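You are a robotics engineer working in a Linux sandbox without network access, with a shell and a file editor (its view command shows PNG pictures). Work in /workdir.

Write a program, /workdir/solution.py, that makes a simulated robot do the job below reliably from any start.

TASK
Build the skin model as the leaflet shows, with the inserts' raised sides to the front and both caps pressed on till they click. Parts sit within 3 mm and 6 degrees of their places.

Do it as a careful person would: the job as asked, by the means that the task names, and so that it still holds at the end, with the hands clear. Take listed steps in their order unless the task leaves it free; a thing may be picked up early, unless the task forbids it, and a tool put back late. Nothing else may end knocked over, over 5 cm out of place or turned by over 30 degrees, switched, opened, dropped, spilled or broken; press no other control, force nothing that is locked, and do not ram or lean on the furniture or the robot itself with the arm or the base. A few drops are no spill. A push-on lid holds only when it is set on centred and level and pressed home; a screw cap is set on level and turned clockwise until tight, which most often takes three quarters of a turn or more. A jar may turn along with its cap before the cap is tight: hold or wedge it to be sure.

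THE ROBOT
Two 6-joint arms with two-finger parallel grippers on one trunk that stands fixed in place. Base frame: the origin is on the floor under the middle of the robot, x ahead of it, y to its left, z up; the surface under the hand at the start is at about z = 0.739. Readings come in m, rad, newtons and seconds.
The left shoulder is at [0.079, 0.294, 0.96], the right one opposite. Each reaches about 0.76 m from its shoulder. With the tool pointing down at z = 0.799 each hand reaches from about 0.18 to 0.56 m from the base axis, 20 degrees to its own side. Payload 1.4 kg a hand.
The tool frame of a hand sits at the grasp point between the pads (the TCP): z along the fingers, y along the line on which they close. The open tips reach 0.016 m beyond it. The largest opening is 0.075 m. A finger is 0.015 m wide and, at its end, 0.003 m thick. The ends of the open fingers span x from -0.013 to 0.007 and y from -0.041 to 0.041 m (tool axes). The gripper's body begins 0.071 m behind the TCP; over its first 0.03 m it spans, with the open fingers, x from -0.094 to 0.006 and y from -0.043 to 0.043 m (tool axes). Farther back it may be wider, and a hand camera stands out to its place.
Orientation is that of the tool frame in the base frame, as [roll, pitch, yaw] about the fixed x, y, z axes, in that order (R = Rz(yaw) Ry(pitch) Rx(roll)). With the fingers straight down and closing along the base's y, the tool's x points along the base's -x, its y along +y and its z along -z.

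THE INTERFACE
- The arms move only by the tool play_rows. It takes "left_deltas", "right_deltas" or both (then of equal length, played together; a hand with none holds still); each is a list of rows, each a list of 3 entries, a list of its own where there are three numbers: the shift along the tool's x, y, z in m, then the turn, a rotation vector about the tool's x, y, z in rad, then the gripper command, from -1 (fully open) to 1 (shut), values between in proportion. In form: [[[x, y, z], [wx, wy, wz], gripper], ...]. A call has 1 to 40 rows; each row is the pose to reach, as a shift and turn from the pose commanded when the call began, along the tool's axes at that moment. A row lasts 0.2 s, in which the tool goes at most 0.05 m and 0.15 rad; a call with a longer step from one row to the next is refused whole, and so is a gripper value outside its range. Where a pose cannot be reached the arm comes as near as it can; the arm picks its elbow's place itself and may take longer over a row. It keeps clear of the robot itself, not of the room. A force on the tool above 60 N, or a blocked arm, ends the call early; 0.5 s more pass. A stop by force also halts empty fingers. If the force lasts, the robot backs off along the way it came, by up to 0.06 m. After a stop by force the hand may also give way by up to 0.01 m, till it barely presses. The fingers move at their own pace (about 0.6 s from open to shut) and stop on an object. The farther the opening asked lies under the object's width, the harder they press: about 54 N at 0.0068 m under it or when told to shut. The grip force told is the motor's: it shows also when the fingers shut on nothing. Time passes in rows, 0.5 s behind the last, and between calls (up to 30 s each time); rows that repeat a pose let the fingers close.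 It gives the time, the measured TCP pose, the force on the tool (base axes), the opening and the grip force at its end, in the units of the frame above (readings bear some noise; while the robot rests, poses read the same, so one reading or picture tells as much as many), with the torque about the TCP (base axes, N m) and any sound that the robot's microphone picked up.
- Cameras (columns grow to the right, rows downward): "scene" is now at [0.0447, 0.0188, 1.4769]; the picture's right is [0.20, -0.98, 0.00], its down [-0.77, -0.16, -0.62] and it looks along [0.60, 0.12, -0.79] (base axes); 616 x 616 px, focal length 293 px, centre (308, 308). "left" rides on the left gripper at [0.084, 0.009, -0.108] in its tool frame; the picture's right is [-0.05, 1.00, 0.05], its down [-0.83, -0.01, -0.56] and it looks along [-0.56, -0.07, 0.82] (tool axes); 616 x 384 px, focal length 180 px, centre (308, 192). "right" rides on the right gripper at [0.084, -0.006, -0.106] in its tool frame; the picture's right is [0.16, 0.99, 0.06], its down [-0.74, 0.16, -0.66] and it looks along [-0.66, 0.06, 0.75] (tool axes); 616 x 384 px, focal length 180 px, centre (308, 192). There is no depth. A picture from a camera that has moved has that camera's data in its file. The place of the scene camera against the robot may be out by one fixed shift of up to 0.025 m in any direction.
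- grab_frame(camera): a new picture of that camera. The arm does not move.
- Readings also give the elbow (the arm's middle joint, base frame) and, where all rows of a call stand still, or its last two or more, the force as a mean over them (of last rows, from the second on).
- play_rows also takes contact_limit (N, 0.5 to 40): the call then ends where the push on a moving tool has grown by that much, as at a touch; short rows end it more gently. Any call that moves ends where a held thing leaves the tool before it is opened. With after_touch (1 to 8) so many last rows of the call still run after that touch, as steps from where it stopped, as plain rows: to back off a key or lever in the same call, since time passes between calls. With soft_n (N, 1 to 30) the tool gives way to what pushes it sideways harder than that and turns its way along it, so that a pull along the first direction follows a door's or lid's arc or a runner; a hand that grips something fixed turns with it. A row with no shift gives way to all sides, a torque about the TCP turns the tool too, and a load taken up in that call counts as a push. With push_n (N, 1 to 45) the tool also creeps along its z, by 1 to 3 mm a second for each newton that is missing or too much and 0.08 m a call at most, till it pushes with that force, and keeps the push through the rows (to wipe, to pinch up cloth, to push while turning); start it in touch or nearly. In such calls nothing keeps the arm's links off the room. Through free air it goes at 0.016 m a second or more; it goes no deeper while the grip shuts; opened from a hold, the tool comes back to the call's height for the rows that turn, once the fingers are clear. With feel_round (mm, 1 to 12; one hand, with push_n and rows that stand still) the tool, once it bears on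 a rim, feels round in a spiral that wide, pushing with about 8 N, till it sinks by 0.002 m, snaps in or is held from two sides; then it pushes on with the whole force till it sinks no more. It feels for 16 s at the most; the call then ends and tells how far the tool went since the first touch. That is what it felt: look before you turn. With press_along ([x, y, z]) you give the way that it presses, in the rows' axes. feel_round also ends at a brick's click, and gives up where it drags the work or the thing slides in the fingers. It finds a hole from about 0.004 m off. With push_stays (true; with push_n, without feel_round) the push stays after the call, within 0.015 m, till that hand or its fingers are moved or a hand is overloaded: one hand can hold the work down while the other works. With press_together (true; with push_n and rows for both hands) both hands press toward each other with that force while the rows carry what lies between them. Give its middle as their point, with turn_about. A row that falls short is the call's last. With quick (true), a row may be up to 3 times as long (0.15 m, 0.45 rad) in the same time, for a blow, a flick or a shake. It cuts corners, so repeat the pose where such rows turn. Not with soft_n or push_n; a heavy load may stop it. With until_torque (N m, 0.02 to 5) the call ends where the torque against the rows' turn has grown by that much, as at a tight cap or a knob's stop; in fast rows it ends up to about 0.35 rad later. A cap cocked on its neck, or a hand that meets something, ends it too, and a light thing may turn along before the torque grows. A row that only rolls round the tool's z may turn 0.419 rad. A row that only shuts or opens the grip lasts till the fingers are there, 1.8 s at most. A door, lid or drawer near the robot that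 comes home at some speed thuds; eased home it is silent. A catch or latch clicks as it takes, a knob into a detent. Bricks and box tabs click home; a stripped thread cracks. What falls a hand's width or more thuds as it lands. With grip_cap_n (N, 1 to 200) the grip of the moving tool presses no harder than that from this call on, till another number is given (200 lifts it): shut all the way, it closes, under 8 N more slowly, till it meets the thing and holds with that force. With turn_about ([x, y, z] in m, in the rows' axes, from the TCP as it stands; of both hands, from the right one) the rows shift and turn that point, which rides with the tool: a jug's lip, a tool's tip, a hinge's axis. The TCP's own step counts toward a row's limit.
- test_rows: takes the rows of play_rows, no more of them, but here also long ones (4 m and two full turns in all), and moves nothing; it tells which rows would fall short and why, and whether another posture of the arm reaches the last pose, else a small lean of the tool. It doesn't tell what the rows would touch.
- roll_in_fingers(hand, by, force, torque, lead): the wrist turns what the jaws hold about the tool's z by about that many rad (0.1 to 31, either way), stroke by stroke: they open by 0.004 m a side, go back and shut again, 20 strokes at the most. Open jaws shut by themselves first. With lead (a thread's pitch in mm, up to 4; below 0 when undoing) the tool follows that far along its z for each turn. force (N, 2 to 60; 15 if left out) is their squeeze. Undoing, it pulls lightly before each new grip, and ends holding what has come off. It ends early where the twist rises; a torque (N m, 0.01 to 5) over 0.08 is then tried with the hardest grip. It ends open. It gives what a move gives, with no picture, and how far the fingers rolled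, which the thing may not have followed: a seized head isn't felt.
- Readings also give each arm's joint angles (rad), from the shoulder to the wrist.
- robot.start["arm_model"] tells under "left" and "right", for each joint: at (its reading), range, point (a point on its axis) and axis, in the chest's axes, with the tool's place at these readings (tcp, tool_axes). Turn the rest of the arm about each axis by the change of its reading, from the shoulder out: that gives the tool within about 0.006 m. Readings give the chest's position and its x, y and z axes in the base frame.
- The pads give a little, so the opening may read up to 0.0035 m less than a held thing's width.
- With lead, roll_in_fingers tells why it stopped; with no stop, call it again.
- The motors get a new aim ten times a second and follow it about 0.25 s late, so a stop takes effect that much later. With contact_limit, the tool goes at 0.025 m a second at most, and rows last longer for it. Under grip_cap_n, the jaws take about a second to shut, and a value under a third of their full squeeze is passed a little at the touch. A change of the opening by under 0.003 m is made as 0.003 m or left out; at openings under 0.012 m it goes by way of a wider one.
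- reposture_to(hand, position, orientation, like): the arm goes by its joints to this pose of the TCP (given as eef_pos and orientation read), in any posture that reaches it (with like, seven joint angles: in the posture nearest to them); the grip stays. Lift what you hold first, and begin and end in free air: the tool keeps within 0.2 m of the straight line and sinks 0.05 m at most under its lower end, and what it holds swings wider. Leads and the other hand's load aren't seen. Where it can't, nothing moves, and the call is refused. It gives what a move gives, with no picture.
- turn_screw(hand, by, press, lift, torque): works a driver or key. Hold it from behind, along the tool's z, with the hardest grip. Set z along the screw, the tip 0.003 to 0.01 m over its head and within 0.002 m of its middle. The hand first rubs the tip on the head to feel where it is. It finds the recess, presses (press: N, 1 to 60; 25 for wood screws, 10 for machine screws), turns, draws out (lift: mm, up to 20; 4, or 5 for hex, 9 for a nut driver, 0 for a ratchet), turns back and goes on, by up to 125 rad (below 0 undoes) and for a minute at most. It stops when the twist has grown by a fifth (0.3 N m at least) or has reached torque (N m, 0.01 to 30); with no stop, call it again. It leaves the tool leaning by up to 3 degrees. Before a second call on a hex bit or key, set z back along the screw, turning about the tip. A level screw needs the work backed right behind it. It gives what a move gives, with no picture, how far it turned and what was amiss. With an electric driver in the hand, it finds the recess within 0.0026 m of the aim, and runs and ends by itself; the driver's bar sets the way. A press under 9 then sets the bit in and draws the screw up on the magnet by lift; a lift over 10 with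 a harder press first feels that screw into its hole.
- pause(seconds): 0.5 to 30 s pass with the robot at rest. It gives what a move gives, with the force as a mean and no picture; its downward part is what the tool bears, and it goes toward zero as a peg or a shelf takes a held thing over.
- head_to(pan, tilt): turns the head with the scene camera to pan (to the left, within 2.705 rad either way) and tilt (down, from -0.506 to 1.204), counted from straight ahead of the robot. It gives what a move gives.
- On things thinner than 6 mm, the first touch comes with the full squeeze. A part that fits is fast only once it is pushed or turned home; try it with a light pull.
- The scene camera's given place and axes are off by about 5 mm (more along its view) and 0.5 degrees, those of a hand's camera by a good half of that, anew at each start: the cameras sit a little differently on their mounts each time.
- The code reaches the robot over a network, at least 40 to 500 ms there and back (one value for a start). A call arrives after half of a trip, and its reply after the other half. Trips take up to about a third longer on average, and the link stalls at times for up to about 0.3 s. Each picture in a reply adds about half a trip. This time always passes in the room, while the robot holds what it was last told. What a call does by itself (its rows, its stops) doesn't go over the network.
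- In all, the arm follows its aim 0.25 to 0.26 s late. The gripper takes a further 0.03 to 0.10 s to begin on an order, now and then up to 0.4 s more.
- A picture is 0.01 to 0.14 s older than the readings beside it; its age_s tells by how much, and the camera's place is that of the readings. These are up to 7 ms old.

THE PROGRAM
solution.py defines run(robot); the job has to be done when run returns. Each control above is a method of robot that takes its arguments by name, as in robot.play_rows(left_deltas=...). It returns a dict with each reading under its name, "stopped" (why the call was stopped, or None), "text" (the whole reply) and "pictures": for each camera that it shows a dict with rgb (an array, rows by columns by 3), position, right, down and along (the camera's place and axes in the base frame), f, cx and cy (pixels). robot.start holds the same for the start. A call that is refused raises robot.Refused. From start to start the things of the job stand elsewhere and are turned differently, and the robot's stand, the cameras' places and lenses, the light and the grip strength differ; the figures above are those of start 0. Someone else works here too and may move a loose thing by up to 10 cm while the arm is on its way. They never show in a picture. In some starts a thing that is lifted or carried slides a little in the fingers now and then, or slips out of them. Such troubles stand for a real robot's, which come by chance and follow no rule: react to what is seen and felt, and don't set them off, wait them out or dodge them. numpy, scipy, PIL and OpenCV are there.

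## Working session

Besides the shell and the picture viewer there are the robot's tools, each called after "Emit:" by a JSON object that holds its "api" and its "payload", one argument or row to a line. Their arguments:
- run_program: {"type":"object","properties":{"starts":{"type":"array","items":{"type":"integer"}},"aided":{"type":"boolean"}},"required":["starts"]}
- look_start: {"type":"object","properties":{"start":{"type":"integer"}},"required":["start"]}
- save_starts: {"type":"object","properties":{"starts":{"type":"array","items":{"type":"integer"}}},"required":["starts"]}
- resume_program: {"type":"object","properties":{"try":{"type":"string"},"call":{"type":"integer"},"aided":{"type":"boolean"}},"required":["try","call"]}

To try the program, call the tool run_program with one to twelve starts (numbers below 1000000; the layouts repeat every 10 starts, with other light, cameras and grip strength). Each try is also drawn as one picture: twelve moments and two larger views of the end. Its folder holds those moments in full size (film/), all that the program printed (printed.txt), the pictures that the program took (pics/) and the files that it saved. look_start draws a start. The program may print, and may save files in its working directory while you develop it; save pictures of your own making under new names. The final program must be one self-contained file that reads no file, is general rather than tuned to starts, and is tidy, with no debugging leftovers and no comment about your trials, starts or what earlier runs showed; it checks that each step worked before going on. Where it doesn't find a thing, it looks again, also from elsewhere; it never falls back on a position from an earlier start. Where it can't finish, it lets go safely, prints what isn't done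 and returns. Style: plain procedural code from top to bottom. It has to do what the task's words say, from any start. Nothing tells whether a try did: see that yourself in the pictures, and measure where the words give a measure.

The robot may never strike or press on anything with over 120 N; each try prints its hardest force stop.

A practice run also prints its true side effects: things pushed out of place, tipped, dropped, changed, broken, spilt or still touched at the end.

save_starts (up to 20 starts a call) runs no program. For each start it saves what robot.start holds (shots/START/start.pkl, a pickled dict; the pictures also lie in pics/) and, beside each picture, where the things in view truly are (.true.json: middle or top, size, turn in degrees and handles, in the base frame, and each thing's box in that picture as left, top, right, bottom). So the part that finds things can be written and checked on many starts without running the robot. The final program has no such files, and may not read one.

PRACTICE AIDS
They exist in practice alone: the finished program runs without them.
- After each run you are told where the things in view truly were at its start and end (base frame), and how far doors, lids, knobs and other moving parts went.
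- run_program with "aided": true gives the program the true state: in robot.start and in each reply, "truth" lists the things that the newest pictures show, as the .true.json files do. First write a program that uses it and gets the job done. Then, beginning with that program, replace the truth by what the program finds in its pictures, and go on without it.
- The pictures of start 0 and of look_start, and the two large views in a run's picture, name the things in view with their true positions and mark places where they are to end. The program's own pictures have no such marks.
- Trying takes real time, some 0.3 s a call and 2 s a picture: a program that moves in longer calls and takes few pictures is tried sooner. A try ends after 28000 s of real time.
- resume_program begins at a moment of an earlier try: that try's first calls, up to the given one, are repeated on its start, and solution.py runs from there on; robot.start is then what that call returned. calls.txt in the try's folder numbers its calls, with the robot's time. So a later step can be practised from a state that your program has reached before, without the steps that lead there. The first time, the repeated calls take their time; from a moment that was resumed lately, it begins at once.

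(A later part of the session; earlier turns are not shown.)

```bash
cd /workdir && cat src/a_geom.py src/b_parts.py src/c_arm.py src/d_belief.py
```

```text
"""Builds the skin model: layers onto the stand's pins, inserts into the dermis, caps on top.

One Kalman filter holds the poses of all parts together with the errors of the arms and cameras.
It is fed by fitting the parts' outlines to the pictures. One hand works while the other watches.
"""
from itertools import product
from types import SimpleNamespace

import cv2
import numpy as np
from scipy.spatial import ConvexHull
from scipy.spatial.transform import Rotation

MM = 0.001
DEG = np.pi / 180
UP = np.array([0., 0, 1])
HANDS = ('left', 'right')
OTHER = {'left': 'right', 'right': 'left'}
SIDE = {'left': 1, 'right': -1}


class Mishap(Exception):
    """A step did not work out."""


# ---------------------------------------------------------------- poses (4 x 4 matrices)

def turn(vector):
    return cv2.Rodrigues(np.array(vector, float))[0]


def pose(place=(0, 0, 0), rotation=np.eye(3)):
    T = np.eye(4)
    T[:3, :3], T[:3, 3] = rotation, place
    return T


def shifted(x=0., y=0., z=0.):
    return pose((x, y, z))


def turned(x=0., y=0., z=0.):
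    return pose(rotation=turn((x, y, z)))


def inverse(T):
    return pose(-T[:3, :3].T @ T[:3, 3], T[:3, :3].T)


def from_six(six):
    return pose(six[:3], turn(six[3:6]))


def to_six(T):
    return np.r_[T[:3, 3], Rotation.from_matrix(T[:3, :3]).as_rotvec()]


def apply(T, points):
    return np.asarray(points) @ T[:3, :3].T + T[:3, 3]


def adjoint(T):
    R, (x, y, z) = T[:3, :3], T[:3, 3]
    A = np.zeros((6, 6))
    A[:3, :3], A[3:, 3:], A[:3, 3:] = R, R, np.array([[0, -z, y], [z, 0, -x], [-y, x, 0]]) @ R
    return A


def norm(vectors):
    return np.linalg.norm(vectors, axis=-1)


def unit(vectors):
    return vectors / np.maximum(norm(vectors), 1e-12)[..., None]


def heading(T):
    return np.arctan2(T[1, 0], T[0, 0])


def tilt(T):
    return np.arccos(np.clip(T[2, 2], -1, 1))


def wrap(angle):
    return (angle + np.pi) % (2 * np.pi) - np.pi


def ramp(values):
    return np.clip(values, 0, 1)
# ---------------------------------------------------------------- the kit
# Measures are in mm at the kit's nominal size. A part's frame sits in the middle of its underside,
# with x to the right as seen from the front, y to the back and z up.

LAYERS = ('muscle', 'fat', 'dermis', 'epidermis')
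HAIRS = ('right hair', 'left hair')
INSERTS = ('nerve ending', 'sweat gland', 'oil gland') + HAIRS
CAPS = ('mole', 'pimple')
PARTS = ('stand',) + LAYERS + CAPS + INSERTS
STAGES = (('muscle',), ('fat',), ('dermis',), INSERTS, ('epidermis',), CAPS)

PINS = ((-45, 12), (45, 12))
PIN_TOP = 132
HAIR_TOP = 82
SEAT = {'muscle': (0, 0, 19.8), 'fat': (0, 0, 37.8), 'dermis': (0, 0, 67.8), 'epidermis': (0, 0, 109.8),
        'left hair': (-60, -15.8, 71.8), 'oil gland': (-30, -15.8, 71.8), 'sweat gland': (0, -15.8, 71.8),
        'right hair': (30, -15.8, 71.8), 'nerve ending': (60, -15.8, 71.8),
        'mole': (-45, 12, 123.8), 'pimple': (45, 12, 123.8)}
# Half length, half depth, height.
SIZE = {'stand': (110, 60, 19.8), 'muscle': (80, 26, 18), 'fat': (80, 26, 30), 'dermis': (80, 26, 42),
        'epidermis': (80, 26, 14), **dict.fromkeys(INSERTS, (10.8, 6.35, 37.2)),
        **dict.fromkeys(CAPS, (10.75, 10.75, 15.5))}
# Hue and its spread, then the ranges of saturation and of brightness.
COLOUR = {'stand': (203, 180, 0, 1, 0, 0.45), 'muscle': (0, 16, 0.42, 1, 0.25, 1), 'fat': (52, 13, 0.35, 1, 0.3, 1),
          'dermis': (-2, 20, 0.14, 0.52, 0.25, 1), 'epidermis': (29, 12, 0.22, 0.68, 0.3, 1),
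          'oil gland': (25, 16, 0.42, 1, 0.25, 1), 'sweat gland': (213, 22, 0.36, 1, 0.3, 1),
          'nerve ending': (125, 35, 0.28, 1, 0.2, 1), **dict.fromkeys(HAIRS, (35, 22, 0.13, 0.36, 0.25, 1)),
          'mole': (12, 25, 0.2, 1, 0, 0.38), 'pimple': (0, 15, 0.42, 1, 0.4, 1), 'fingers': (0, 180, 0, 1, 0, 0.35)}
# Points on a face that are lighter, and points that are darker: they tell which way round a part is.
FRONT = (0, -1, 0)
RING = np.array([(np.cos(angle), np.sin(angle), 0) for angle in np.arange(0, 360, 30) * DEG])
GLAND = (FRONT, [(-3.5, -7.3, 9.5), (3.5, -7.3, 9.5), (-8.5, -6.4, 28), (8.5, -6.4, 28)],
         [(-8.5, -6.4, 9), (8.5, -6.4, 9), (-3.8, -6.4, 27.5), (3.8, -6.4, 27.5)])
PATTERN = {'stand': (UP, [(x, -40, 20) for x in range(-60, 61, 10)], [(x, 40, 20) for x in range(-60, 61, 10)]),
           'oil gland': GLAND, 'sweat gland': GLAND,
           'nerve ending': (FRONT, [(-5.3, -7.3, 28.5), (5.3, -7.3, 28.5), (0, -7.3, 9)],
                            [(-5.3, -6.4, 9), (5.3, -6.4, 9), (8, -6.4, 20)]),
           **dict.fromkeys(HAIRS, (FRONT, [(-7, -6.4, 17), (7, -6.4, 17)], [(-2.7, -7.3, 8.5), (2.7, -7.3, 8.5)])),
           **dict.fromkeys(CAPS, (-UP, np.r_[5.5 * RING, 7.5 * RING], np.r_[RING, RING])),
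           **{name: (UP, [(x, -1, SIZE[name][2]) for x, _ in PINS], [(*pin, SIZE[name][2]) for pin in PINS])
              for name in LAYERS}}


def box(x0, x1, y0, y1, z0, z1):
    return np.array(list(product((x0, x1), (y0, y1), (z0, z1))), float)


def planes(points):
    return np.unique(ConvexHull(points).equations.round(7), axis=0)


def oblong(x, y):
    return [(-x, -y), (x, -y), (x, y), (-x, y)]


def circle(x, y, radius, corners=10):
    angles = np.arange(corners) * 2 * np.pi / corners
    return np.c_[x + radius * np.cos(angles), y + radius * np.sin(angles)]


def walls(plan, height, top=True, bottom=True, upright=True):
    """The edges of a prism, each as its two ends and the normals of its two faces."""
    starts = np.array(plan, float)
    ends = np.roll(starts, -1, 0)
    normals = np.c_[unit((ends - starts)[:, ::-1] * [1, -1]), np.zeros(len(starts))]
    edges = []
    for k, (p, q) in enumerate(zip(starts, ends)):
        edges += top * [[(*p, height), (*q, height), normals[k], UP]]
        edges += bottom * [[(*p, 0), (*q, 0), normals[k], -UP]]
        edges += upright * [[(*p, 0), (*p, height), normals[k], normals[k - 1]]]
    return edges


def skin(block):
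    """Points all over the faces of a block with eight corners."""
    corners = block.reshape(2, 2, 2, 3)
    counts = [int(norm(np.diff(corners, axis=k)).max() / (4.5 * MM)) + 2 for k in range(3)]
    grid = np.array(list(product(*[np.linspace(0, 1, count) for count in counts])))
    grid = grid[((grid == 0) | (grid == 1)).any(1)].T
    return np.einsum('an,bn,cn,abcx->nx', *np.stack([1 - grid, grid], 1), corners)


def make_shape(name):
    """Sharp edges, a rounded hull and upright rods for the cameras; solids and a skin for what is in the way."""
    x, y, height = SIZE[name]
    whole = box(-x, x, -y, y, 0, height)
    edges, hull, rods, solids = walls(oblong(x, y), height), [], [], [whole]
    if name == 'stand':
        ball = [(*p, 4.2 * np.sin(a)) for a in np.linspace(-1.5, 1.5, 9) for p in circle(0, 0, 4.2 * np.cos(a), 16)]
        hull = [corner + p for corner in box(4.2 - x, x - 4.2, 4.2 - y, y - 4.2, 7, height - 4.2) for p in ball]
        edges, solids = [], [box(2 - x, x - 2, 2 - y, y - 2, 5, height - 2)]
        rods = [(*pin, height + 8, PIN_TOP - 5, 3) for pin in PINS]
    elif name in CAPS:
        rings = [(x, 0)] + [(x * np.cos(a), 7.5 + (height - 7.5) * np.sin(a)) for a in np.linspace(0, 1.5, 7)]
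        hull = [(*p, z) for radius, z in rings for p in circle(0, 0, radius, 24)]
        edges, solids = [], [np.array([(*p, z) for r, z in ((10, 1), (10, 8), (6, 13)) for p in circle(0, 0, r)])]
    elif name in HAIRS:
        rods = [(0, 0, height + 2, HAIR_TOP - 7, 2.3)]
    elif name == 'dermis':
        slots = np.arange(-60, 61, 30)
        half = [(9, -y), (9, -22.9), (11.6, -22.9), (11.6, -8.6)]
        front = [(slot + dx, dy) for slot in slots for dx, dy in [(-a, b) for a, b in half] + half[::-1]]
        edges = walls(oblong(x, y)[:1] + front + oblong(x, y)[1:], height, bottom=False, upright=False)
        edges += walls(oblong(x, y), height, top=False)
        edges += [[(slot + 9 * s, -y, 4), (slot + 9 * s, -y, height), FRONT, (-s, 0, 0)]
                  for slot in slots for s in (-1, 1)]
        solids = [box(-x, x, -8.6, y, 0, height), box(-x, x, -y, y, 0, 4)]
        solids += [box(a, b, -y, back, 0, height) for width, back in ((11.6, y), (9, -22.9))
                   for a, b in zip(np.r_[-x, slots + width], np.r_[slots - width, x])]
    if name in LAYERS:
        holes = [(*pin, 3.8) for pin in PINS] + [(*SEAT[hair][:2], 3.4) for hair in HAIRS if name == 'epidermis']
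        for hole in holes:
            edges += walls(circle(*hole)[::-1], height, upright=False)
    posts = [box(a - r, a + r, b - r, b + r, height, top + 6) for a, b, _, top, r in rods]
    return SimpleNamespace(edges=np.array(edges, float).reshape(-1, 4, 3) * np.array([[MM], [MM], [1], [1]]),
                           hull=np.reshape(hull, (-1, 3)) * MM, rods=np.reshape(rods, (-1, 5)) * MM,
                           solids=[planes(solid * MM) for solid in solids], posts=[planes(post * MM) for post in posts],
                           corners=np.array(hull if name in CAPS else whole) * MM, middle=height / 2 * UP * MM,
                           skin=np.concatenate([skin(block * MM) for block in [whole] + posts]))


SHAPE = {name: make_shape(name) for name in PARTS}

# The gripper in the tool's frame. A finger's sections: x of its back and of its front, thickness, z.
FINGER = ((-7, 6, 2.5, 16), (-28, 7, 7, -15), (-78, 8, 28, -66))
FINGER_BLOCKS = [np.array([(x, y, z) for *xs, thick, z in FINGER[k:k + 2] for x in xs for y in (0, thick)]) * MM
                 for k in (0, 1)]
# Each block with the share of the opening by which it moves sideways: fingers, body, wrist, camera.
GRIPPER = [(block * [1, side, 1], side / 2) for side in (-1, 1) for block in FINGER_BLOCKS] + [
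    (box(-94, 7, -46, 46, -105, -66) * MM, 0), (box(-80, -8, -36, 36, -230, -105) * MM, 0),
    (box(65, 115, -28, 28, -150, -98) * MM, 0)]
GRIPPER_SOLIDS = [(planes(block), share) for block, share in GRIPPER]
GRIPPER_SKIN = [(skin(block), share) for block, share in GRIPPER]
TIP = 16 * MM
WIDEST = 75 * MM
# The outline of the open fingers as their own camera sees it.
FINGER_RIM = np.array([(7, 59.6, -51.5), (7, 44, -14.5), (5, 39.5, 16.5), (-5.8, 37.5, 16.5), (-40.6, 37.5, -34.5)]) * MM
FINGER_FACES = ((0, 1, 0), (0, 1, 0), (-0.3, -0.1, 1), (-1, -0.1, 0.7))
SHAPE['fingers'] = SimpleNamespace(
    edges=np.array([np.array([p, q, out, (0.1, 0, -0.1)]) * [1, side, 1] for side in (-1, 1)
                    for p, q, out in zip(FINGER_RIM, FINGER_RIM[1:], FINGER_FACES)]), hull=[], rods=[])
# ---------------------------------------------------------------- the arms' geometry

SHOULDER = {hand: np.array([0.06, 0.3 * SIDE[hand], 0.96]) for hand in HANDS}
JOINT_POINTS = np.array([(0, 0, 0), (0.02, 0, 0), (0.02, 0, 0.264), (0.265, 0, 0.324),
                         (0.339, 0, 0.324), (0.339, 0, 0.324)])
JOINT_AXES = np.eye(3)[[2, 1, 1, 1, 2, 0]]
JOINT_LOW = np.array([-2, -1.4, -1.03, -1.5, -1.5, -2.02])
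JOINT_HIGH = np.array([2, 2, 1.4, 1.5, 1.5, 2.02])
OVERRUN = np.array([0.02, 0.02, 0.15, 0.02, 0.02, 0.02])
AHEAD = np.array([[0., 0, 1], [0, 1, 0], [-1, 0, 0]])
WRIST_TO_TOOL = np.array([0.044, 0, 0.1663])


def tool_at(hand, joints):
    """The tool's pose at these joint angles, and the twist of each joint."""
    T, twists = pose(SHOULDER[hand]), []
    for point, axis, angle in zip(JOINT_POINTS, JOINT_AXES, joints):
        twists.append(adjoint(T @ pose(point))[:, 3:] @ axis)
        T = T @ pose(point, turn(axis * angle)) @ pose(-point)
    return T @ pose(JOINT_POINTS[-1], AHEAD) @ pose(WRIST_TO_TOOL), np.array(twists).T


def joints_for(hand, T):
    x, y, z = apply(T, -WRIST_TO_TOOL) - SHOULDER[hand]
    swing = np.arctan2(y, x)
    wrist = turn((0, 0, -swing)) @ T[:3, :3] @ AHEAD.T
    droop = np.arctan2(-wrist[2, 0], wrist[0, 0])
    out, up = np.hypot(x, y) - 0.02 - 0.074 * np.cos(droop), z + 0.074 * np.sin(droop)
    upper, fore = 0.264, np.hypot(0.245, 0.06)
    bend = np.arccos(np.clip((out ** 2 + up ** 2 - upper ** 2 - fore ** 2) / (2 * upper * fore), -1, 1))
    shoulder = np.arctan2(out, up) - np.arctan2(fore * np.sin(bend), upper + fore * np.cos(bend))
    elbow = bend - np.arctan2(0.245, 0.06)
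    return np.array([swing, shoulder, elbow, droop - shoulder - elbow,
                     np.arcsin(np.clip(wrist[1, 0], -1, 1)), np.arctan2(-wrist[1, 2], wrist[1, 1])])


def pointing(tips, yaw, pitch):
    """The tool's pose with the fingertips here, facing toward yaw, the fingers tipped forward from straight down."""
    return pose(tips) @ turned(z=yaw) @ turned(y=np.pi - pitch) @ shifted(z=-TIP)
# ---------------------------------------------------------------- what is believed, and how surely
# Frames form a tree. Each has six unknowns; so have each arm's joint errors and the sundries
# (the kit's size, and by how much each camera shifts an edge toward its darker side).

CAMERAS = ('scene camera', 'left camera', 'right camera')
FRAMES = ('table',) + HANDS + CAMERAS + PARTS
NUMBERS = ('left joints', 'right joints', 'sundries')
SLOT = {name: slice(6 * k, 6 * k + 6) for k, name in enumerate(FRAMES + NUMBERS)}
UNKNOWNS = 6 * len(SLOT)


def spread(shift, angle):
    """Standard deviations from mm and degrees, one for all axes or one for each."""
    return np.r_[np.ones(3) * shift * MM, np.ones(3) * angle * DEG]


ARM_PLAY = spread(1.2, 0.3)


def new_world(robot):
    w = SimpleNamespace(robot=robot, cov=np.zeros((UNKNOWNS, UNKNOWNS)), local={}, parent={}, joints={}, opening={},
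                        numbers={name: np.zeros(6) for name in NUMBERS}, random=np.random.default_rng(0), sure=set())
    read(w, robot.start)
    w.numbers['sundries'][:4] = 0.96, 0.2, 0.2, 0.2
    w.cov[SLOT['sundries'], SLOT['sundries']] = np.diag([0.03, 0.15, 0.15, 0.15, 0, 0]) ** 2
    believe(w, 'table', None, shifted(z=0.739), spread((0, 0, 8), 0))
    for hand in HANDS:
        joints = SLOT[hand + ' joints']
        w.cov[joints, joints] = np.diag([0.025, 0.02, 0.025, 0.03, 0.045, 0.055]) ** 2
        believe(w, hand, None, np.eye(4), ARM_PLAY)
        mount = inverse(where(w, hand)) @ camera_pose(robot.start['pictures'][hand])
        believe(w, hand + ' camera', hand, mount, spread(3, 0.35))
    return w


def copy_of(w):
    return SimpleNamespace(**{**vars(w), 'local': dict(w.local), 'parent': dict(w.parent), 'cov': w.cov.copy()})


def read(w, reply):
    for hand in HANDS:
        rotation = Rotation.from_euler('xyz', reply[hand + '_orientation']).as_matrix()
        w.joints[hand] = joints_for(hand, pose(reply[hand + '_eef_pos'], rotation))
        w.opening[hand] = reply[hand + '_gripper_width']


def camera_pose(picture):
    axes = np.array([picture['right'], picture['down'], picture['along']]).T
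    return pose(picture['position'], Rotation.from_matrix(axes).as_matrix())


def scale(w):
    return w.numbers['sundries'][0]


def frame(w, name):
    """A frame's pose in the base frame, and the twist that each unknown gives it."""
    T, J = np.eye(4), np.zeros((6, UNKNOWNS))
    if name in HANDS:
        T, J[:, SLOT[name + ' joints']] = tool_at(name, w.joints[name] + w.numbers[name + ' joints'])
    elif w.parent[name]:
        T, J = frame(w, w.parent[name])
    T = T @ w.local[name]
    J[:, SLOT[name]] = adjoint(T)
    return T, J


def where(w, name, seen_from=None):
    T = frame(w, name)[0]
    return inverse(where(w, seen_from)) @ T if seen_from else T


def relative(w, name, seen_from):
    """One frame's pose in another, and the twist in its own axes that each unknown gives it."""
    (T, J), (base, base_J) = frame(w, name), frame(w, seen_from)
    return inverse(base) @ T, adjoint(inverse(T)) @ (J - base_J)


def loosen(w, name, deviations, about=None):
    """Makes a pose less sure, along the parent's axes or about a frame given in the parent's."""
    about = pose(w.local[name][:3, 3]) if about is None else about
    A = adjoint(inverse(w.local[name]) @ about) * deviations
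    w.cov[SLOT[name], SLOT[name]] += A @ A.T


def believe(w, name, parent, T, deviations, about=None):
    w.parent[name], w.local[name] = parent, T
    w.cov[SLOT[name]] = w.cov[:, SLOT[name]] = 0
    loosen(w, name, deviations, about)


def forget(w, name):
    w.local.pop(name, None)
    w.parent.pop(name, None)


def shake(w, hand, amount):
    """The play in an arm settles anew as it moves."""
    kept, slot = np.exp(-amount), SLOT[hand]
    w.local[hand] = from_six(kept * to_six(w.local[hand]))
    w.cov[slot] *= kept
    w.cov[:, slot] *= kept
    w.cov[slot, slot] += (1 - kept ** 2) * np.diag(ARM_PLAY ** 2)


def nudge(w, change):
    for name in w.local:
        w.local[name] = w.local[name] @ from_six(change[SLOT[name]])
    for name in NUMBERS:
        w.numbers[name] = w.numbers[name] + change[SLOT[name]]


def accept(w, fit):
    """Takes a fitted outline into the belief."""
    gain = w.cov @ np.linalg.solve(fit.before, fit.slopes).T
    change = gain @ fit.change
    aim = where(w, fit.frame, fit.camera) @ from_six(fit.slopes @ change)
    nudge(w, change)
    for _ in range(2):
        nudge(w, gain[:, :6] @ to_six(inverse(where(w, fit.frame, fit.camera)) @ aim))
    w.cov -= gain @ (fit.before - fit.after) @ gain.T
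    w.cov = (w.cov + w.cov.T) / 2


def known(w):
    return [name for name in PARTS if name in w.local and w.parent[name] in w.local]


def held_by(w, hand):
    return next((name for name in known(w) if w.parent[name] == hand), None)


def holder(w, name):
    return w.parent[name] if w.parent.get(name) in HANDS else None


def apart_from(w, name):
    """The known parts other than this one and what rides on it."""
    return [other for other in known(w) if name not in (other, w.parent[other])]


def middle(w, name):
    return apply(where(w, name), SHAPE[name].middle * scale(w))


def table_height(w):
    return w.local['table'][2, 3]
```

```bash
cd /workdir && cat src/e_see.py src/f_find.py
```

```text
# ---------------------------------------------------------------- fitting outlines to pictures

def make_view(camera, picture):
    rgb = np.asarray(picture['rgb'], np.float32)
    view = SimpleNamespace(camera=camera, f=picture['f'], centre=np.array([picture['cx'], picture['cy']]) - 0.5,
                           size=np.array(rgb.shape[1::-1]), rgb=cv2.GaussianBlur(rgb, (0, 0), 0.5), maps={})
    rows, columns = np.mgrid[0:rgb.shape[0]:4, 0:rgb.shape[1]:4].reshape(2, -1)
    downward = rays(view, np.c_[columns, rows]) @ camera_pose(picture)[2, :3] < -0.45
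    sample = view.rgb[rows, columns]
    grey = (sample.min(1) > 110) & (sample.max(1) < 250) & (np.ptp(sample, axis=1) < 0.3 * sample.max(1))
    sample = np.r_[sample[grey & downward if (grey & downward).sum() > 200 else grey], [(1, 1, 1)]]
    white = np.median(unit(sample), axis=0)
    view.hsv = cv2.cvtColor(np.float32(ramp(view.rgb * white.max() / white / 255)), cv2.COLOR_RGB2HSV)
    dy, dx = np.gradient(view.rgb, axis=(0, 1))
    grain = np.dstack([(dx * dx - dy * dy).sum(2), 2 * (dx * dy).sum(2)])
    view.grain = grain / (cv2.dilate((dx * dx + dy * dy).sum(2), np.ones((3, 3)))[..., None] + 100)
    return view


def rays(view, spots):
    return unit(np.c_[(spots - view.centre) / view.f, np.ones(len(spots))])


def project(view, points):
    return view.centre + view.f * points[..., :2] / np.maximum(points[..., 2:], 1e-3)


def pixels(image, spots, how=cv2.INTER_LINEAR):
    grid = np.float32(spots).reshape(len(spots), -1, 2)
    return cv2.remap(image, grid, None, how, borderMode=cv2.BORDER_REPLICATE).reshape(spots.shape[:-1] + image.shape[2:])


def likeness(view, name):
    """How well each pixel's colour suits the part, from 0 to 1."""
    if name not in view.maps:
        hue, width, pale, rich, dark, light = COLOUR[name]
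        h, s, v = cv2.split(view.hsv)
        glare = ramp((v - 0.96) / 0.03)
        width, pale = width * (1 + 0.6 * glare), pale * (1 - 0.45 * glare)
        view.maps[name] = (ramp(1 + (width - np.abs((h - hue + 180) % 360 - 180)) / 10)
                           * ramp((2 * s + 0.02) / (pale + 0.01) - 1) * ramp(1 + (rich - s) / 0.15)
                           * ramp((2 * v + 0.02) / (dark + 0.01) - 1) * ramp(1 + (light - v) / 0.15))
    return view.maps[name]


def cues(view, name, blur):
    """Blurred maps of the edges' directions and of the borders of the part's colour."""
    if blur not in view.maps:
        view.maps[blur] = cv2.GaussianBlur(view.grain, (0, 0), blur) * (1 + 0.9 * blur)
    if (name, blur) not in view.maps:
        dy, dx = np.gradient(cv2.GaussianBlur(likeness(view, name), (0, 0), blur) * (0.7 + 2.3 * blur))
        view.maps[name, blur] = np.dstack([view.maps[blur], -dx, -dy])
    return view.maps[name, blur]


def agreement(view, name, marks, spots, blur):
    """How well the marks suit the picture at each set of spots."""
    x, y = marks['normal'].T
    wanted = np.float32(np.c_[x * x - y * y, 2 * x * y, x * marks['rim'], y * marks['rim']])
    return np.minimum(np.einsum('smc,mc->sm', pixels(cues(view, name, blur), spots), wanted), 1.6).mean(1)


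def select(marks, which):
    return {key: values[which] for key, values in marks.items()}


def outline(view, shape, T, size, step=1.5):
    """Marks along the lines that a shape shows, where T is its pose in the camera's frame."""
    eye = inverse(T)[:3, 3] / size
    starts, ends, one, two = shape.edges.transpose(1, 0, 2)
    faces_one, faces_two = ((eye - starts) * one).sum(1) > 0, ((eye - starts) * two).sum(1) > 0
    lines = [np.c_[starts, ends, one + two, faces_one ^ faces_two, np.zeros(len(starts))][faces_one | faces_two]]
    if len(shape.hull):
        seen = apply(T, shape.hull * size)
        axis = unit(seen.mean(0))
        side = unit(np.cross(axis, [0.3, 0.9, 0.1]))
        flat = seen @ np.c_[side, np.cross(axis, side)] / (seen @ axis)[:, None]
        starts = shape.hull[cv2.convexHull(np.float32(1000 * flat), returnPoints=False)[:, 0]]
        ends = np.roll(starts, -1, 0)
        out = unit(np.cross(ends - starts, starts - eye))
        out *= np.sign(((starts - shape.hull.mean(0)) * out).sum(1))[:, None]
        lines.append(np.c_[starts, ends, out, np.ones(len(out)), np.zeros(len(out))])
    lines += [[(x, y, low, x, y, high, 1, 0, 0, 0, radius)] for x, y, low, high, radius in shape.rods]
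    lines = np.concatenate(lines)
    starts, ends = lines[:, :3] * size, lines[:, 3:6] * size
    lengths = np.minimum(norm(project(view, apply(T, ends)) - project(view, apply(T, starts))), 250) / step
    along = np.arange(0.5, lengths.sum())
    line = np.searchsorted(np.cumsum(lengths), along)
    point = ends[line] + ((np.cumsum(lengths)[line] - along) / lengths[line])[:, None] * (starts - ends)[line]
    seen = apply(T, point)
    across = unit(np.cross(seen, (ends - starts)[line] @ T[:3, :3].T))
    across *= np.where((across * (lines[line, 6:9] @ T[:3, :3].T)).sum(1) < 0, -1, 1)[:, None]
    spot = project(view, seen)
    marks = dict(point=point, seen=seen, spot=spot, normal=unit(across[:, :2]), rim=lines[line, 9] > 0, line=line,
                 width=lines[line, 10] * size * view.f / np.maximum(seen[:, 2] * norm(across[:, :2]), 1e-3))
    return select(marks, (seen[:, 2] > 0.02) & (spot > 4).all(1) & (spot < view.size - 5).all(1))


def screens(w, camera, name):
    """The other solids that may hide a part from a camera, each as planes in the camera's frame."""
    solids = []
    for other in known(w):
        if other != name:
            T = where(w, camera, other)
            slack = -0.5 * MM if 'stand' in (name, w.parent.get(name)) and w.parent[other] == 'stand' else 0.5 * MM
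            solids += [(solid * [1, 1, 1, scale(w)] - [0, 0, 0, slack]) @ T
                       for solid in SHAPE[other].solids + SHAPE[other].posts]
    for hand in HANDS:
        T = where(w, camera, hand)
        solids += [(solid - [0, 0, 0, 1.5 * MM]) @ shifted(y=-share * w.opening[hand]) @ T
                   for solid, share in GRIPPER_SOLIDS]
    return [solid for solid in solids if solid[:, 3].max() > 0]


def in_sight(points, solids):
    clear = np.ones(len(points), bool)
    for solid in solids:
        slope = solid[:, :3] @ points.T
        crossing = -solid[:, 3:] / np.where(np.abs(slope) < 1e-12, 1e-12, slope)
        clear &= np.where(slope < 0, crossing, 0).max(0) >= np.where(slope < 0, 1, crossing).min(0)
    return clear


def visible_marks(view, name, T, size, solids, step=1.5):
    if name == 'fingers':
        return outline(view, SHAPE[name], T, 1, step)
    marks = outline(view, SHAPE[name], T, size, step)
    own = [(solid * [1, 1, 1, size] + [0, 0, 0, 0.05 * MM]) @ inverse(T) for solid in SHAPE[name].solids]
    return select(marks, in_sight(marks['seen'], solids + own))


def measure(view, marks, reach):
    """For each mark: how far off the picture's edge lies, how strong it is, and how much darker it gets outward."""
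    half = int(2 * (reach + 2 + marks['width'].max()))
    along = np.arange(-half, half + 1) / 2
    spots = marks['spot'][:, None] + along[:, None] * marks['normal'][:, None]
    side = marks['normal'][:, None, ::-1] * [1, -1]
    profile = sum(pixels(view.rgb, spots + k * side, cv2.INTER_CUBIC) for k in (-0.8, 0, 0.8)) / 3
    power = norm(cv2.GaussianBlur(np.gradient(profile, 0.5, axis=1), (5, 1), 0.8))
    for k in np.flatnonzero(marks['width']):
        width = max(marks['width'][k], 1)
        power[k] = np.sqrt(np.interp(along - width, along, power[k]) * np.interp(along + width, along, power[k]))
    peaks = (power >= np.roll(power, 1, 1)) & (power >= np.roll(power, -1, 1)) & (np.abs(along) <= reach)
    k = np.clip((power * peaks * np.exp(-(along / reach) ** 2)).argmax(1), 3, len(along) - 4)
    each = np.arange(len(k))
    before, top, after = power[each, k - 1], power[each, k], power[each, k + 1]
    offset = along[k] + 0.25 * np.clip((after - before) / np.maximum(2 * top - before - after, 1e-6), -1, 1)
    inside, outside = profile[each, k - 3], profile[each, k + 3]
    share = unit(inside - outside) ** 2
    darkening = np.tanh(3 * (share * (inside - outside) / (np.abs(inside + outside) + 20)).sum(1))
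    return offset, top * peaks[each, k], darkening * (marks['width'] == 0)


def mark_slopes(view, marks, T, size, normal):
    """How far each mark moves along a normal with the part's twist and with its size."""
    seen, point = marks['seen'], marks['point']
    slope = view.f / seen[:, 2:] * np.c_[normal, -(normal * seen[:, :2]).sum(1) / seen[:, 2]] @ T[:3, :3]
    return np.c_[slope, np.cross(point, slope), (slope * point).sum(1) / size]


def search(w, view, name, marks, T, root):
    """Tries poses within what is believed, from coarse to fine; gives the best in standard deviations."""
    marks = select(marks, slice(None, None, 1 + len(marks['line']) // 160))
    motion = mark_slopes(view, marks, T, scale(w), marks['normal']) @ root[:7]
    _, sway, axes = np.linalg.svd(motion / np.sqrt(len(motion) / 2), full_matrices=False)
    point = marks['point']
    moves = np.stack([root[:3, k] + np.cross(root[3:6, k], point) + point * root[6, k] for k in range(8)])
    moves = np.float32(moves @ T[:3, :3].T)
    best = w.random.normal(size=(int(np.clip(100 * sway[0], 100, 1200)), 8)) * (sway > 0.7) @ axes
    best[:len(best) // 5] = 0
    tries = best
    for blur in [blur for blur in (8, 8, 4, 4, 2, 2, 1, 1) if blur < max(sway[0], 1.5)]:
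        steps = w.random.normal(size=(300, 8)) * np.minimum(0.6 * blur / (sway + 1e-9), 0.5) * (sway > 0.3)
        tries = np.r_[tries, best[w.random.integers(len(best), size=300)] + steps @ axes]
        spots = project(view, np.float32(marks['seen']) + np.tensordot(np.float32(tries), moves, 1))
        merit = agreement(view, name, marks, spots, blur) - 0.008 * (tries ** 2).sum(1)
        tries = best = tries[np.argsort(-merit)[:15]]
    return best[0]


def match(w, view, name, solids=None, seek=True):
    """Fits a part's outline near its believed pose. Gives None where too little of it is in sight."""
    carrier = w.parent[view.camera] if name == 'fingers' else name
    start, twists = relative(w, carrier, view.camera)
    extras = [0, 1 + CAMERAS.index(view.camera)]
    slopes = np.r_[twists, np.eye(UNKNOWNS)[SLOT['sundries']][extras] * [[name != 'fingers'], [1]]]
    before = slopes @ w.cov @ slopes.T + np.diag(np.r_[spread(0.8 * norm(start[:3, 3]), 0.08), 0.001, 0.04] ** 2)
    root = np.linalg.cholesky(before)
    solids = screens(w, view.camera, name) if solids is None else solids
    marks = visible_marks(view, name, start, scale(w), solids)
    if len(marks['line']) < 9:
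        return None
    best = search(w, view, name, marks, start, root) if seek else np.zeros(8)
    for reach in (3, 2, 1.5, 1.5):
        change = root @ best
        T = start @ from_six(change)
        size, bias = w.numbers['sundries'][extras] + change[6:]
        marks = visible_marks(view, name, T, size, solids)
        if len(marks['line']) < 9:
            return None
        offset, strength, darkening = measure(view, marks, reach)
        motion = np.c_[mark_slopes(view, marks, T, size, marks['normal']), darkening] @ root
        trust = strength ** 2 / (strength ** 2 + 64) / (0.09 + 0.02 * np.bincount(marks['line'])[marks['line']])
        wanted = offset - bias * darkening + motion @ best
        for tolerance in (0.8, 0.6, 0.45, 0.45):
            weight = trust / (1 + ((wanted - motion @ best) / (tolerance * reach)) ** 2) ** 2
            information = motion.T @ (motion * weight[:, None]) + np.eye(8)
            best = np.linalg.solve(information, motion.T @ (weight * wanted))
    hits = (np.abs(wanted - motion @ best) < 0.8) * ramp(strength / 3 - 0.7)
    shares = (marks['normal'] @ circle(0, 0, 1, 12)[:6].T) ** 6
    support = (hits.mean() + ((hits @ shares + 3 * hits.mean()) / (shares.sum(0) + 3)).min()) / 2
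    inner = (marks['spot'] - 1.8 * marks['normal'])[marks['rim']]
    colour = 0.5
    if len(inner) > 5:
        burnt_out = (pixels(view.rgb, inner).mean(1) > 238) * (COLOUR[name][5] == 1)
        colour = np.maximum(pixels(likeness(view, name), inner), 0.5 * burnt_out).mean()
    return SimpleNamespace(frame=carrier, camera=view.camera, slopes=slopes, before=before, change=root @ best,
                           after=root @ np.linalg.solve(information, root.T), pose=start @ from_six(root @ best),
                           marks=marks, support=support, colour=colour, surprise=norm(best))


def sound(fit):
    return fit is not None and fit.support > 0.5 and fit.support + fit.colour > 1 and fit.surprise < 6


def worth(fit):
    return fit.support + 0.5 * fit.colour - 0.015 * fit.surprise ** 2 if fit else -np.inf
# ---------------------------------------------------------------- finding parts

CELL = 2.5 * MM
GRID = np.stack(np.meshgrid(np.arange(0.12, 0.82, CELL), np.arange(-0.6, 0.7, CELL), 0, indexing='ij'), -1)[:, :, 0]
FLIPS = (turned(z=np.pi), turned(x=np.pi), turned(y=np.pi))


def small(name):
    return name in INSERTS + CAPS


def from_above(w, view, image, height):
    """A picture as a map of the table, true at this height over it."""
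    points = apply(inverse(where(w, view.camera)), GRID + (table_height(w) + height) * UP)
    spots = project(view, points)
    inside = (points[..., 2] > 0.03) & (spots > 0).all(-1) & (spots < view.size - 1).all(-1)
    return (pixels(image, spots).T * inside.T).T


def patch(view, points):
    mask = np.zeros(view.rgb.shape[:2], np.uint8)
    if points[:, 2].min() > 0.005:
        cv2.fillConvexPoly(mask, cv2.convexHull(np.int32(project(view, points).round())), 1)
    return cv2.dilate(mask, np.ones((5, 5))) > 0


def blobs(w, view, name, near, reach):
    """Places where a patch of the part's colour and size shows, each with how well it stands out."""
    like = likeness(view, name).copy()
    for other in apart_from(w, name):
        mask = patch(view, apply(where(w, other, view.camera), SHAPE[other].corners * scale(w)))
        if mask.any() and like[mask].mean() > 0.1:
            like[mask] = 0
    height = (3 + SIZE[name][2] / 2) * MM
    plan = from_above(w, view, like, height)
    busy = from_above(w, view, np.maximum(ramp(5 * view.hsv[..., 1] - 0.6), likeness(view, 'stand')), height)
    radius = (7 if small(name) else 22 if name in LAYERS else 45) * MM / CELL
    inner, outer = (cv2.GaussianBlur(np.dstack([plan, busy]), (0, 0), k * radius) for k in (1, 2.5))
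    merit = (inner[..., 0] - outer[..., 0]) * ramp((0.81 - GRID[..., 0]) / 0.12)
    if small(name):
        merit *= np.clip(1.6 - 2 * outer[..., 1] / (inner[..., 1] + 0.01), 0.3, 1)
    if near is not None:
        merit *= norm(GRID[..., :2] - near[:2]) < reach
    peaks = (merit > 0.02) & (merit == cv2.dilate(merit, np.ones((9, 9))))
    return [(GRID[peaks][k] + (table_height(w) + height) * UP, merit[peaks][k]) for k in np.argsort(-merit[peaks])[:3]]


def floor_at(w, place, name):
    """The height on which a part comes to rest here: another part's top, or else the table or a tray."""
    tops = [table_height(w) + (0 if name == 'stand' else 3 * MM)]
    for other in apart_from(w, name):
        if not small(other) and not holder(w, other):
            T, size = where(w, other), np.array(SIZE[other]) * MM * scale(w)
            if (np.abs(apply(inverse(T), place))[:2] < size[:2]).all():
                tops.append(T[2, 3] + size[2])
    return max(tops)


def resting(w, name, T, place, floor):
    """The pose of a part that is turned like T and rests on a floor with its middle over a place."""
    T = pose(rotation=T[:3, :3])
    T[:2, 3] = place[:2] - apply(T, SHAPE[name].middle * scale(w))[:2]
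    T[2, 3] = floor - apply(T, SHAPE[name].corners * scale(w))[:, 2].min()
    return T


def guesses(w, view, name, place, toppled):
    """The resting poses whose outlines best suit the picture around a place."""
    camera = where(w, view.camera)
    ray = (place - camera[:3, 3]) / (place[2] - camera[2, 3])
    for point in place + np.arange(0.13, -0.001, -0.005)[:, None] * ray:
        floor = floor_at(w, point, name)
        if point[2] - place[2] <= floor - table_height(w):
            break
    rests = [np.eye(4)] + toppled * ([turned(x=np.pi / 2)] + [turned(y=np.pi / 2)] * (name in INSERTS))
    sway = (6 if small(name) else 25) * MM * view.f / apply(inverse(camera), place)[2]
    shifts = np.array(list(product(np.linspace(-sway, sway, 9), repeat=2)))
    found = []
    for rest in rests:
        for yaw in [0] if name in CAPS else np.arange(0, 180 if name in INSERTS[:3] else 360, 12) * DEG:
            T = resting(w, name, turned(z=yaw) @ rest, place, floor)
            T[:2, 3] += ray[:2] * (apply(T, SHAPE[name].middle * scale(w))[2] - place[2])
            marks = outline(view, SHAPE[name], inverse(camera) @ T, scale(w))
            if len(marks['line']) >= 8:
                merit = agreement(view, name, marks, marks['spot'] + shifts[:, None], 1 if sway < 5 else 2 if sway < 16 else 4)
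                centre = apply(T, SHAPE[name].middle * scale(w))
                aim = camera[:3, :3] @ rays(view, project(view, apply(inverse(camera), [centre])) + shifts[merit.argmax()])[0]
                T[:3, 3] += camera[:3, 3] + aim * (centre[2] - camera[2, 3]) / aim[2] - centre
                found.append((merit.max(), T))
    return [T for _, T in sorted(found, key=lambda guess: -guess[0])[:2 + 2 * toppled]]


def pattern(w, view, name, T, solids):
    """Above zero where the face that should show the part's pattern does, below zero where it does not."""
    if name not in PATTERN:
        return 0
    face, light, dark = PATTERN[name]
    light, dark = (apply(T, np.array(points) * MM * scale(w)) for points in (light, dark))
    shown = in_sight(light, solids) & in_sight(dark, solids) & (unit(dark) @ T[:3, :3] @ face < -0.25)
    if not shown.any():
        return 0
    light, dark = (pixels(view.rgb, project(view, points[shown])).mean(1) + 1 for points in (light, dark))
    light, dark = light.min() if name in CAPS else light.mean(), dark.mean()
    return np.tanh(10 * (light - dark) / (light + dark) - 0.75)


def lay(w, name, T, deviations):
    """Believes a part to lie on the table in this pose."""
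    T = inverse(w.local['table']) @ T
    believe(w, name, 'table', T, deviations, pose(apply(T, SHAPE[name].middle * scale(w))))


def lose(w, name):
    """All that is known of a part now is that it has come down about here."""
    lay(w, name, resting(w, name, np.eye(4), middle(w, name), table_height(w)), spread(30, 30))
    w.sure.discard(name)


def judge(w, view, name, T, leaning, bonus):
    """Fits a part near a guessed pose, flat or leaning, and rates the result. Gives None for a bad fit."""
    shift, spin = (4, 10) if small(name) else (12, 5)
    if leaning:
        doubt = spread((shift, shift, 4 if small(name) else 8), (12, 12, spin))
    else:
        doubt = spread((shift, shift, 0.3 if name == 'stand' else 2), (0.3, 0.3, spin))
    trial = copy_of(w)
    trial.cov *= 0
    trial.cov[SLOT['sundries'], SLOT['sundries']] = w.cov[SLOT['sundries'], SLOT['sundries']]
    lay(trial, name, T, doubt)
    twists = relative(trial, name, view.camera)[1] * (np.diag(trial.cov) == 0)
    trial.cov[SLOT[name], SLOT[name]] += np.diag(np.minimum(np.diag(twists @ w.cov @ twists.T), spread(5, 3) ** 2))
    solids = screens(trial, view.camera, name)
    fit = match(trial, view, name, solids)
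    if not sound(fit):
        return None
    T = where(w, view.camera) @ fit.pose
    shown = len(fit.marks['line']) / len(visible_marks(view, name, fit.pose, scale(w), [])['line'])
    suits = fit.support + fit.colour + 0.5 * shown + 0.25 * pattern(w, view, name, fit.pose, solids)
    likely = bonus + 0.1 * T[2, 2] - 0.02 * T[1, 0] - 0.08 * leaning
    return SimpleNamespace(merit=suits + likely, pose=T, doubt=doubt, leaning=leaning, bonus=bonus)


def with_bore(w, view, name, T):
    """A cap has about the same outline in any pose: it has toppled if its dark bore shows."""
    centre, camera = pose(SHAPE[name].middle * scale(w)), inverse(where(w, view.camera))
    poses = [T @ centre @ turned(z=yaw * DEG) @ turned(x=roll * DEG) @ inverse(centre)
             for yaw in range(0, 360, 12) for roll in range(100, 180, 8)]
    marked = [pattern(w, view, name, camera @ other, []) for other in poses]
    return poses[np.argmax(marked)] if max(marked) > 0.8 else T


def find(w, view, name, near=None, reach=0.04, toppled=True):
    """Searches a picture for a part, all over the table or near a place; tells whether it was found."""
    tilted = toppled and name in LAYERS + INSERTS
    centre = pose(SHAPE[name].middle * scale(w))
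    found = [judge(w, view, name, shifted(z=5 * MM * leaning) @ T, leaning, 2 * merit)
             for place, merit in blobs(w, view, name, near, reach)
             for T in guesses(w, view, name, place, tilted) for leaning in range(1 + tilted)]
    found = sorted(filter(None, found), key=lambda one: -one.merit)[:1 + 3 * tilted]
    found += [judge(w, view, name, one.pose @ centre @ flip @ inverse(centre), one.leaning, one.bonus)
              for one in found for flip in FLIPS[:1 + 2 * tilted]]
    if not found:
        return False
    best = max(filter(None, found), key=lambda one: one.merit)
    T = with_bore(w, view, name, best.pose) if toppled and name in CAPS else best.pose
    lay(w, name, T, best.doubt * [8, 8, 1, 1, 1, 1])
    fit = match(w, view, name, seek=False)
    if fit:
        accept(w, fit)
    return True


def unsettle(w, name, amount):
    """Allows for a part having shifted by some mm, in the ways that its support leaves free."""
    if w.parent[name] in HANDS:
        tipping = 1.5 if name in CAPS + ('stand',) else 0.3
        loosen(w, name, amount * spread((1, 0.1, 1), (tipping, 2, tipping)), shifted(z=TIP / 2))
    elif w.parent[name] == 'stand':
        loosen(w, name, spread(0.15, 1) if small(name) else spread((0.5, 0.5, 0.3), (0.1, 0.1, 0.5)))
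    else:
        loosen(w, name, amount * spread((1, 1, 0.1), (0.1, 0.1, 3 if small(name) else 0.7)))


def track(w, view, names):
    """Fits the parts that are near enough, the largest in the picture first.

    Tells for each one that is in sight whether it is about where it was believed to be.
    """
    hand = w.parent[view.camera]
    distance = {name: norm(middle(w, name) - where(w, view.camera)[:3, 3]) for name in names}
    seen = {}
    for name in sorted(names, key=lambda name: distance[name] + small(name)):
        fit = match(w, view, name) if not hand or distance[name] < (0.3 if small(name) else 0.45) else None
        if fit is None:
            continue
        trial = copy_of(w)
        anchors = {base for other in seen if seen[other] for base in (other, w.parent[other])}
        for amount in (1.5, 6):
            if worth(fit) > 1.1 or (w.parent[name] == 'stand' and 'stand' in anchors and amount > 2):
                break
            unsettle(trial, name, amount)
            if hand and not anchors & {'stand', 'table'}:
                loosen(trial, hand, ARM_PLAY)
            if w.parent[name] == 'stand' and 'stand' not in anchors:
                unsettle(trial, 'stand', amount)
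            other = match(trial, view, name)
            if sound(other) and worth(other) > max(worth(fit) + 0.07, 0.85):
                fit, w.cov = other, trial.cov.copy()
        seen[name] = sound(fit)
        if seen[name]:
            accept(w, fit)
    return seen
```

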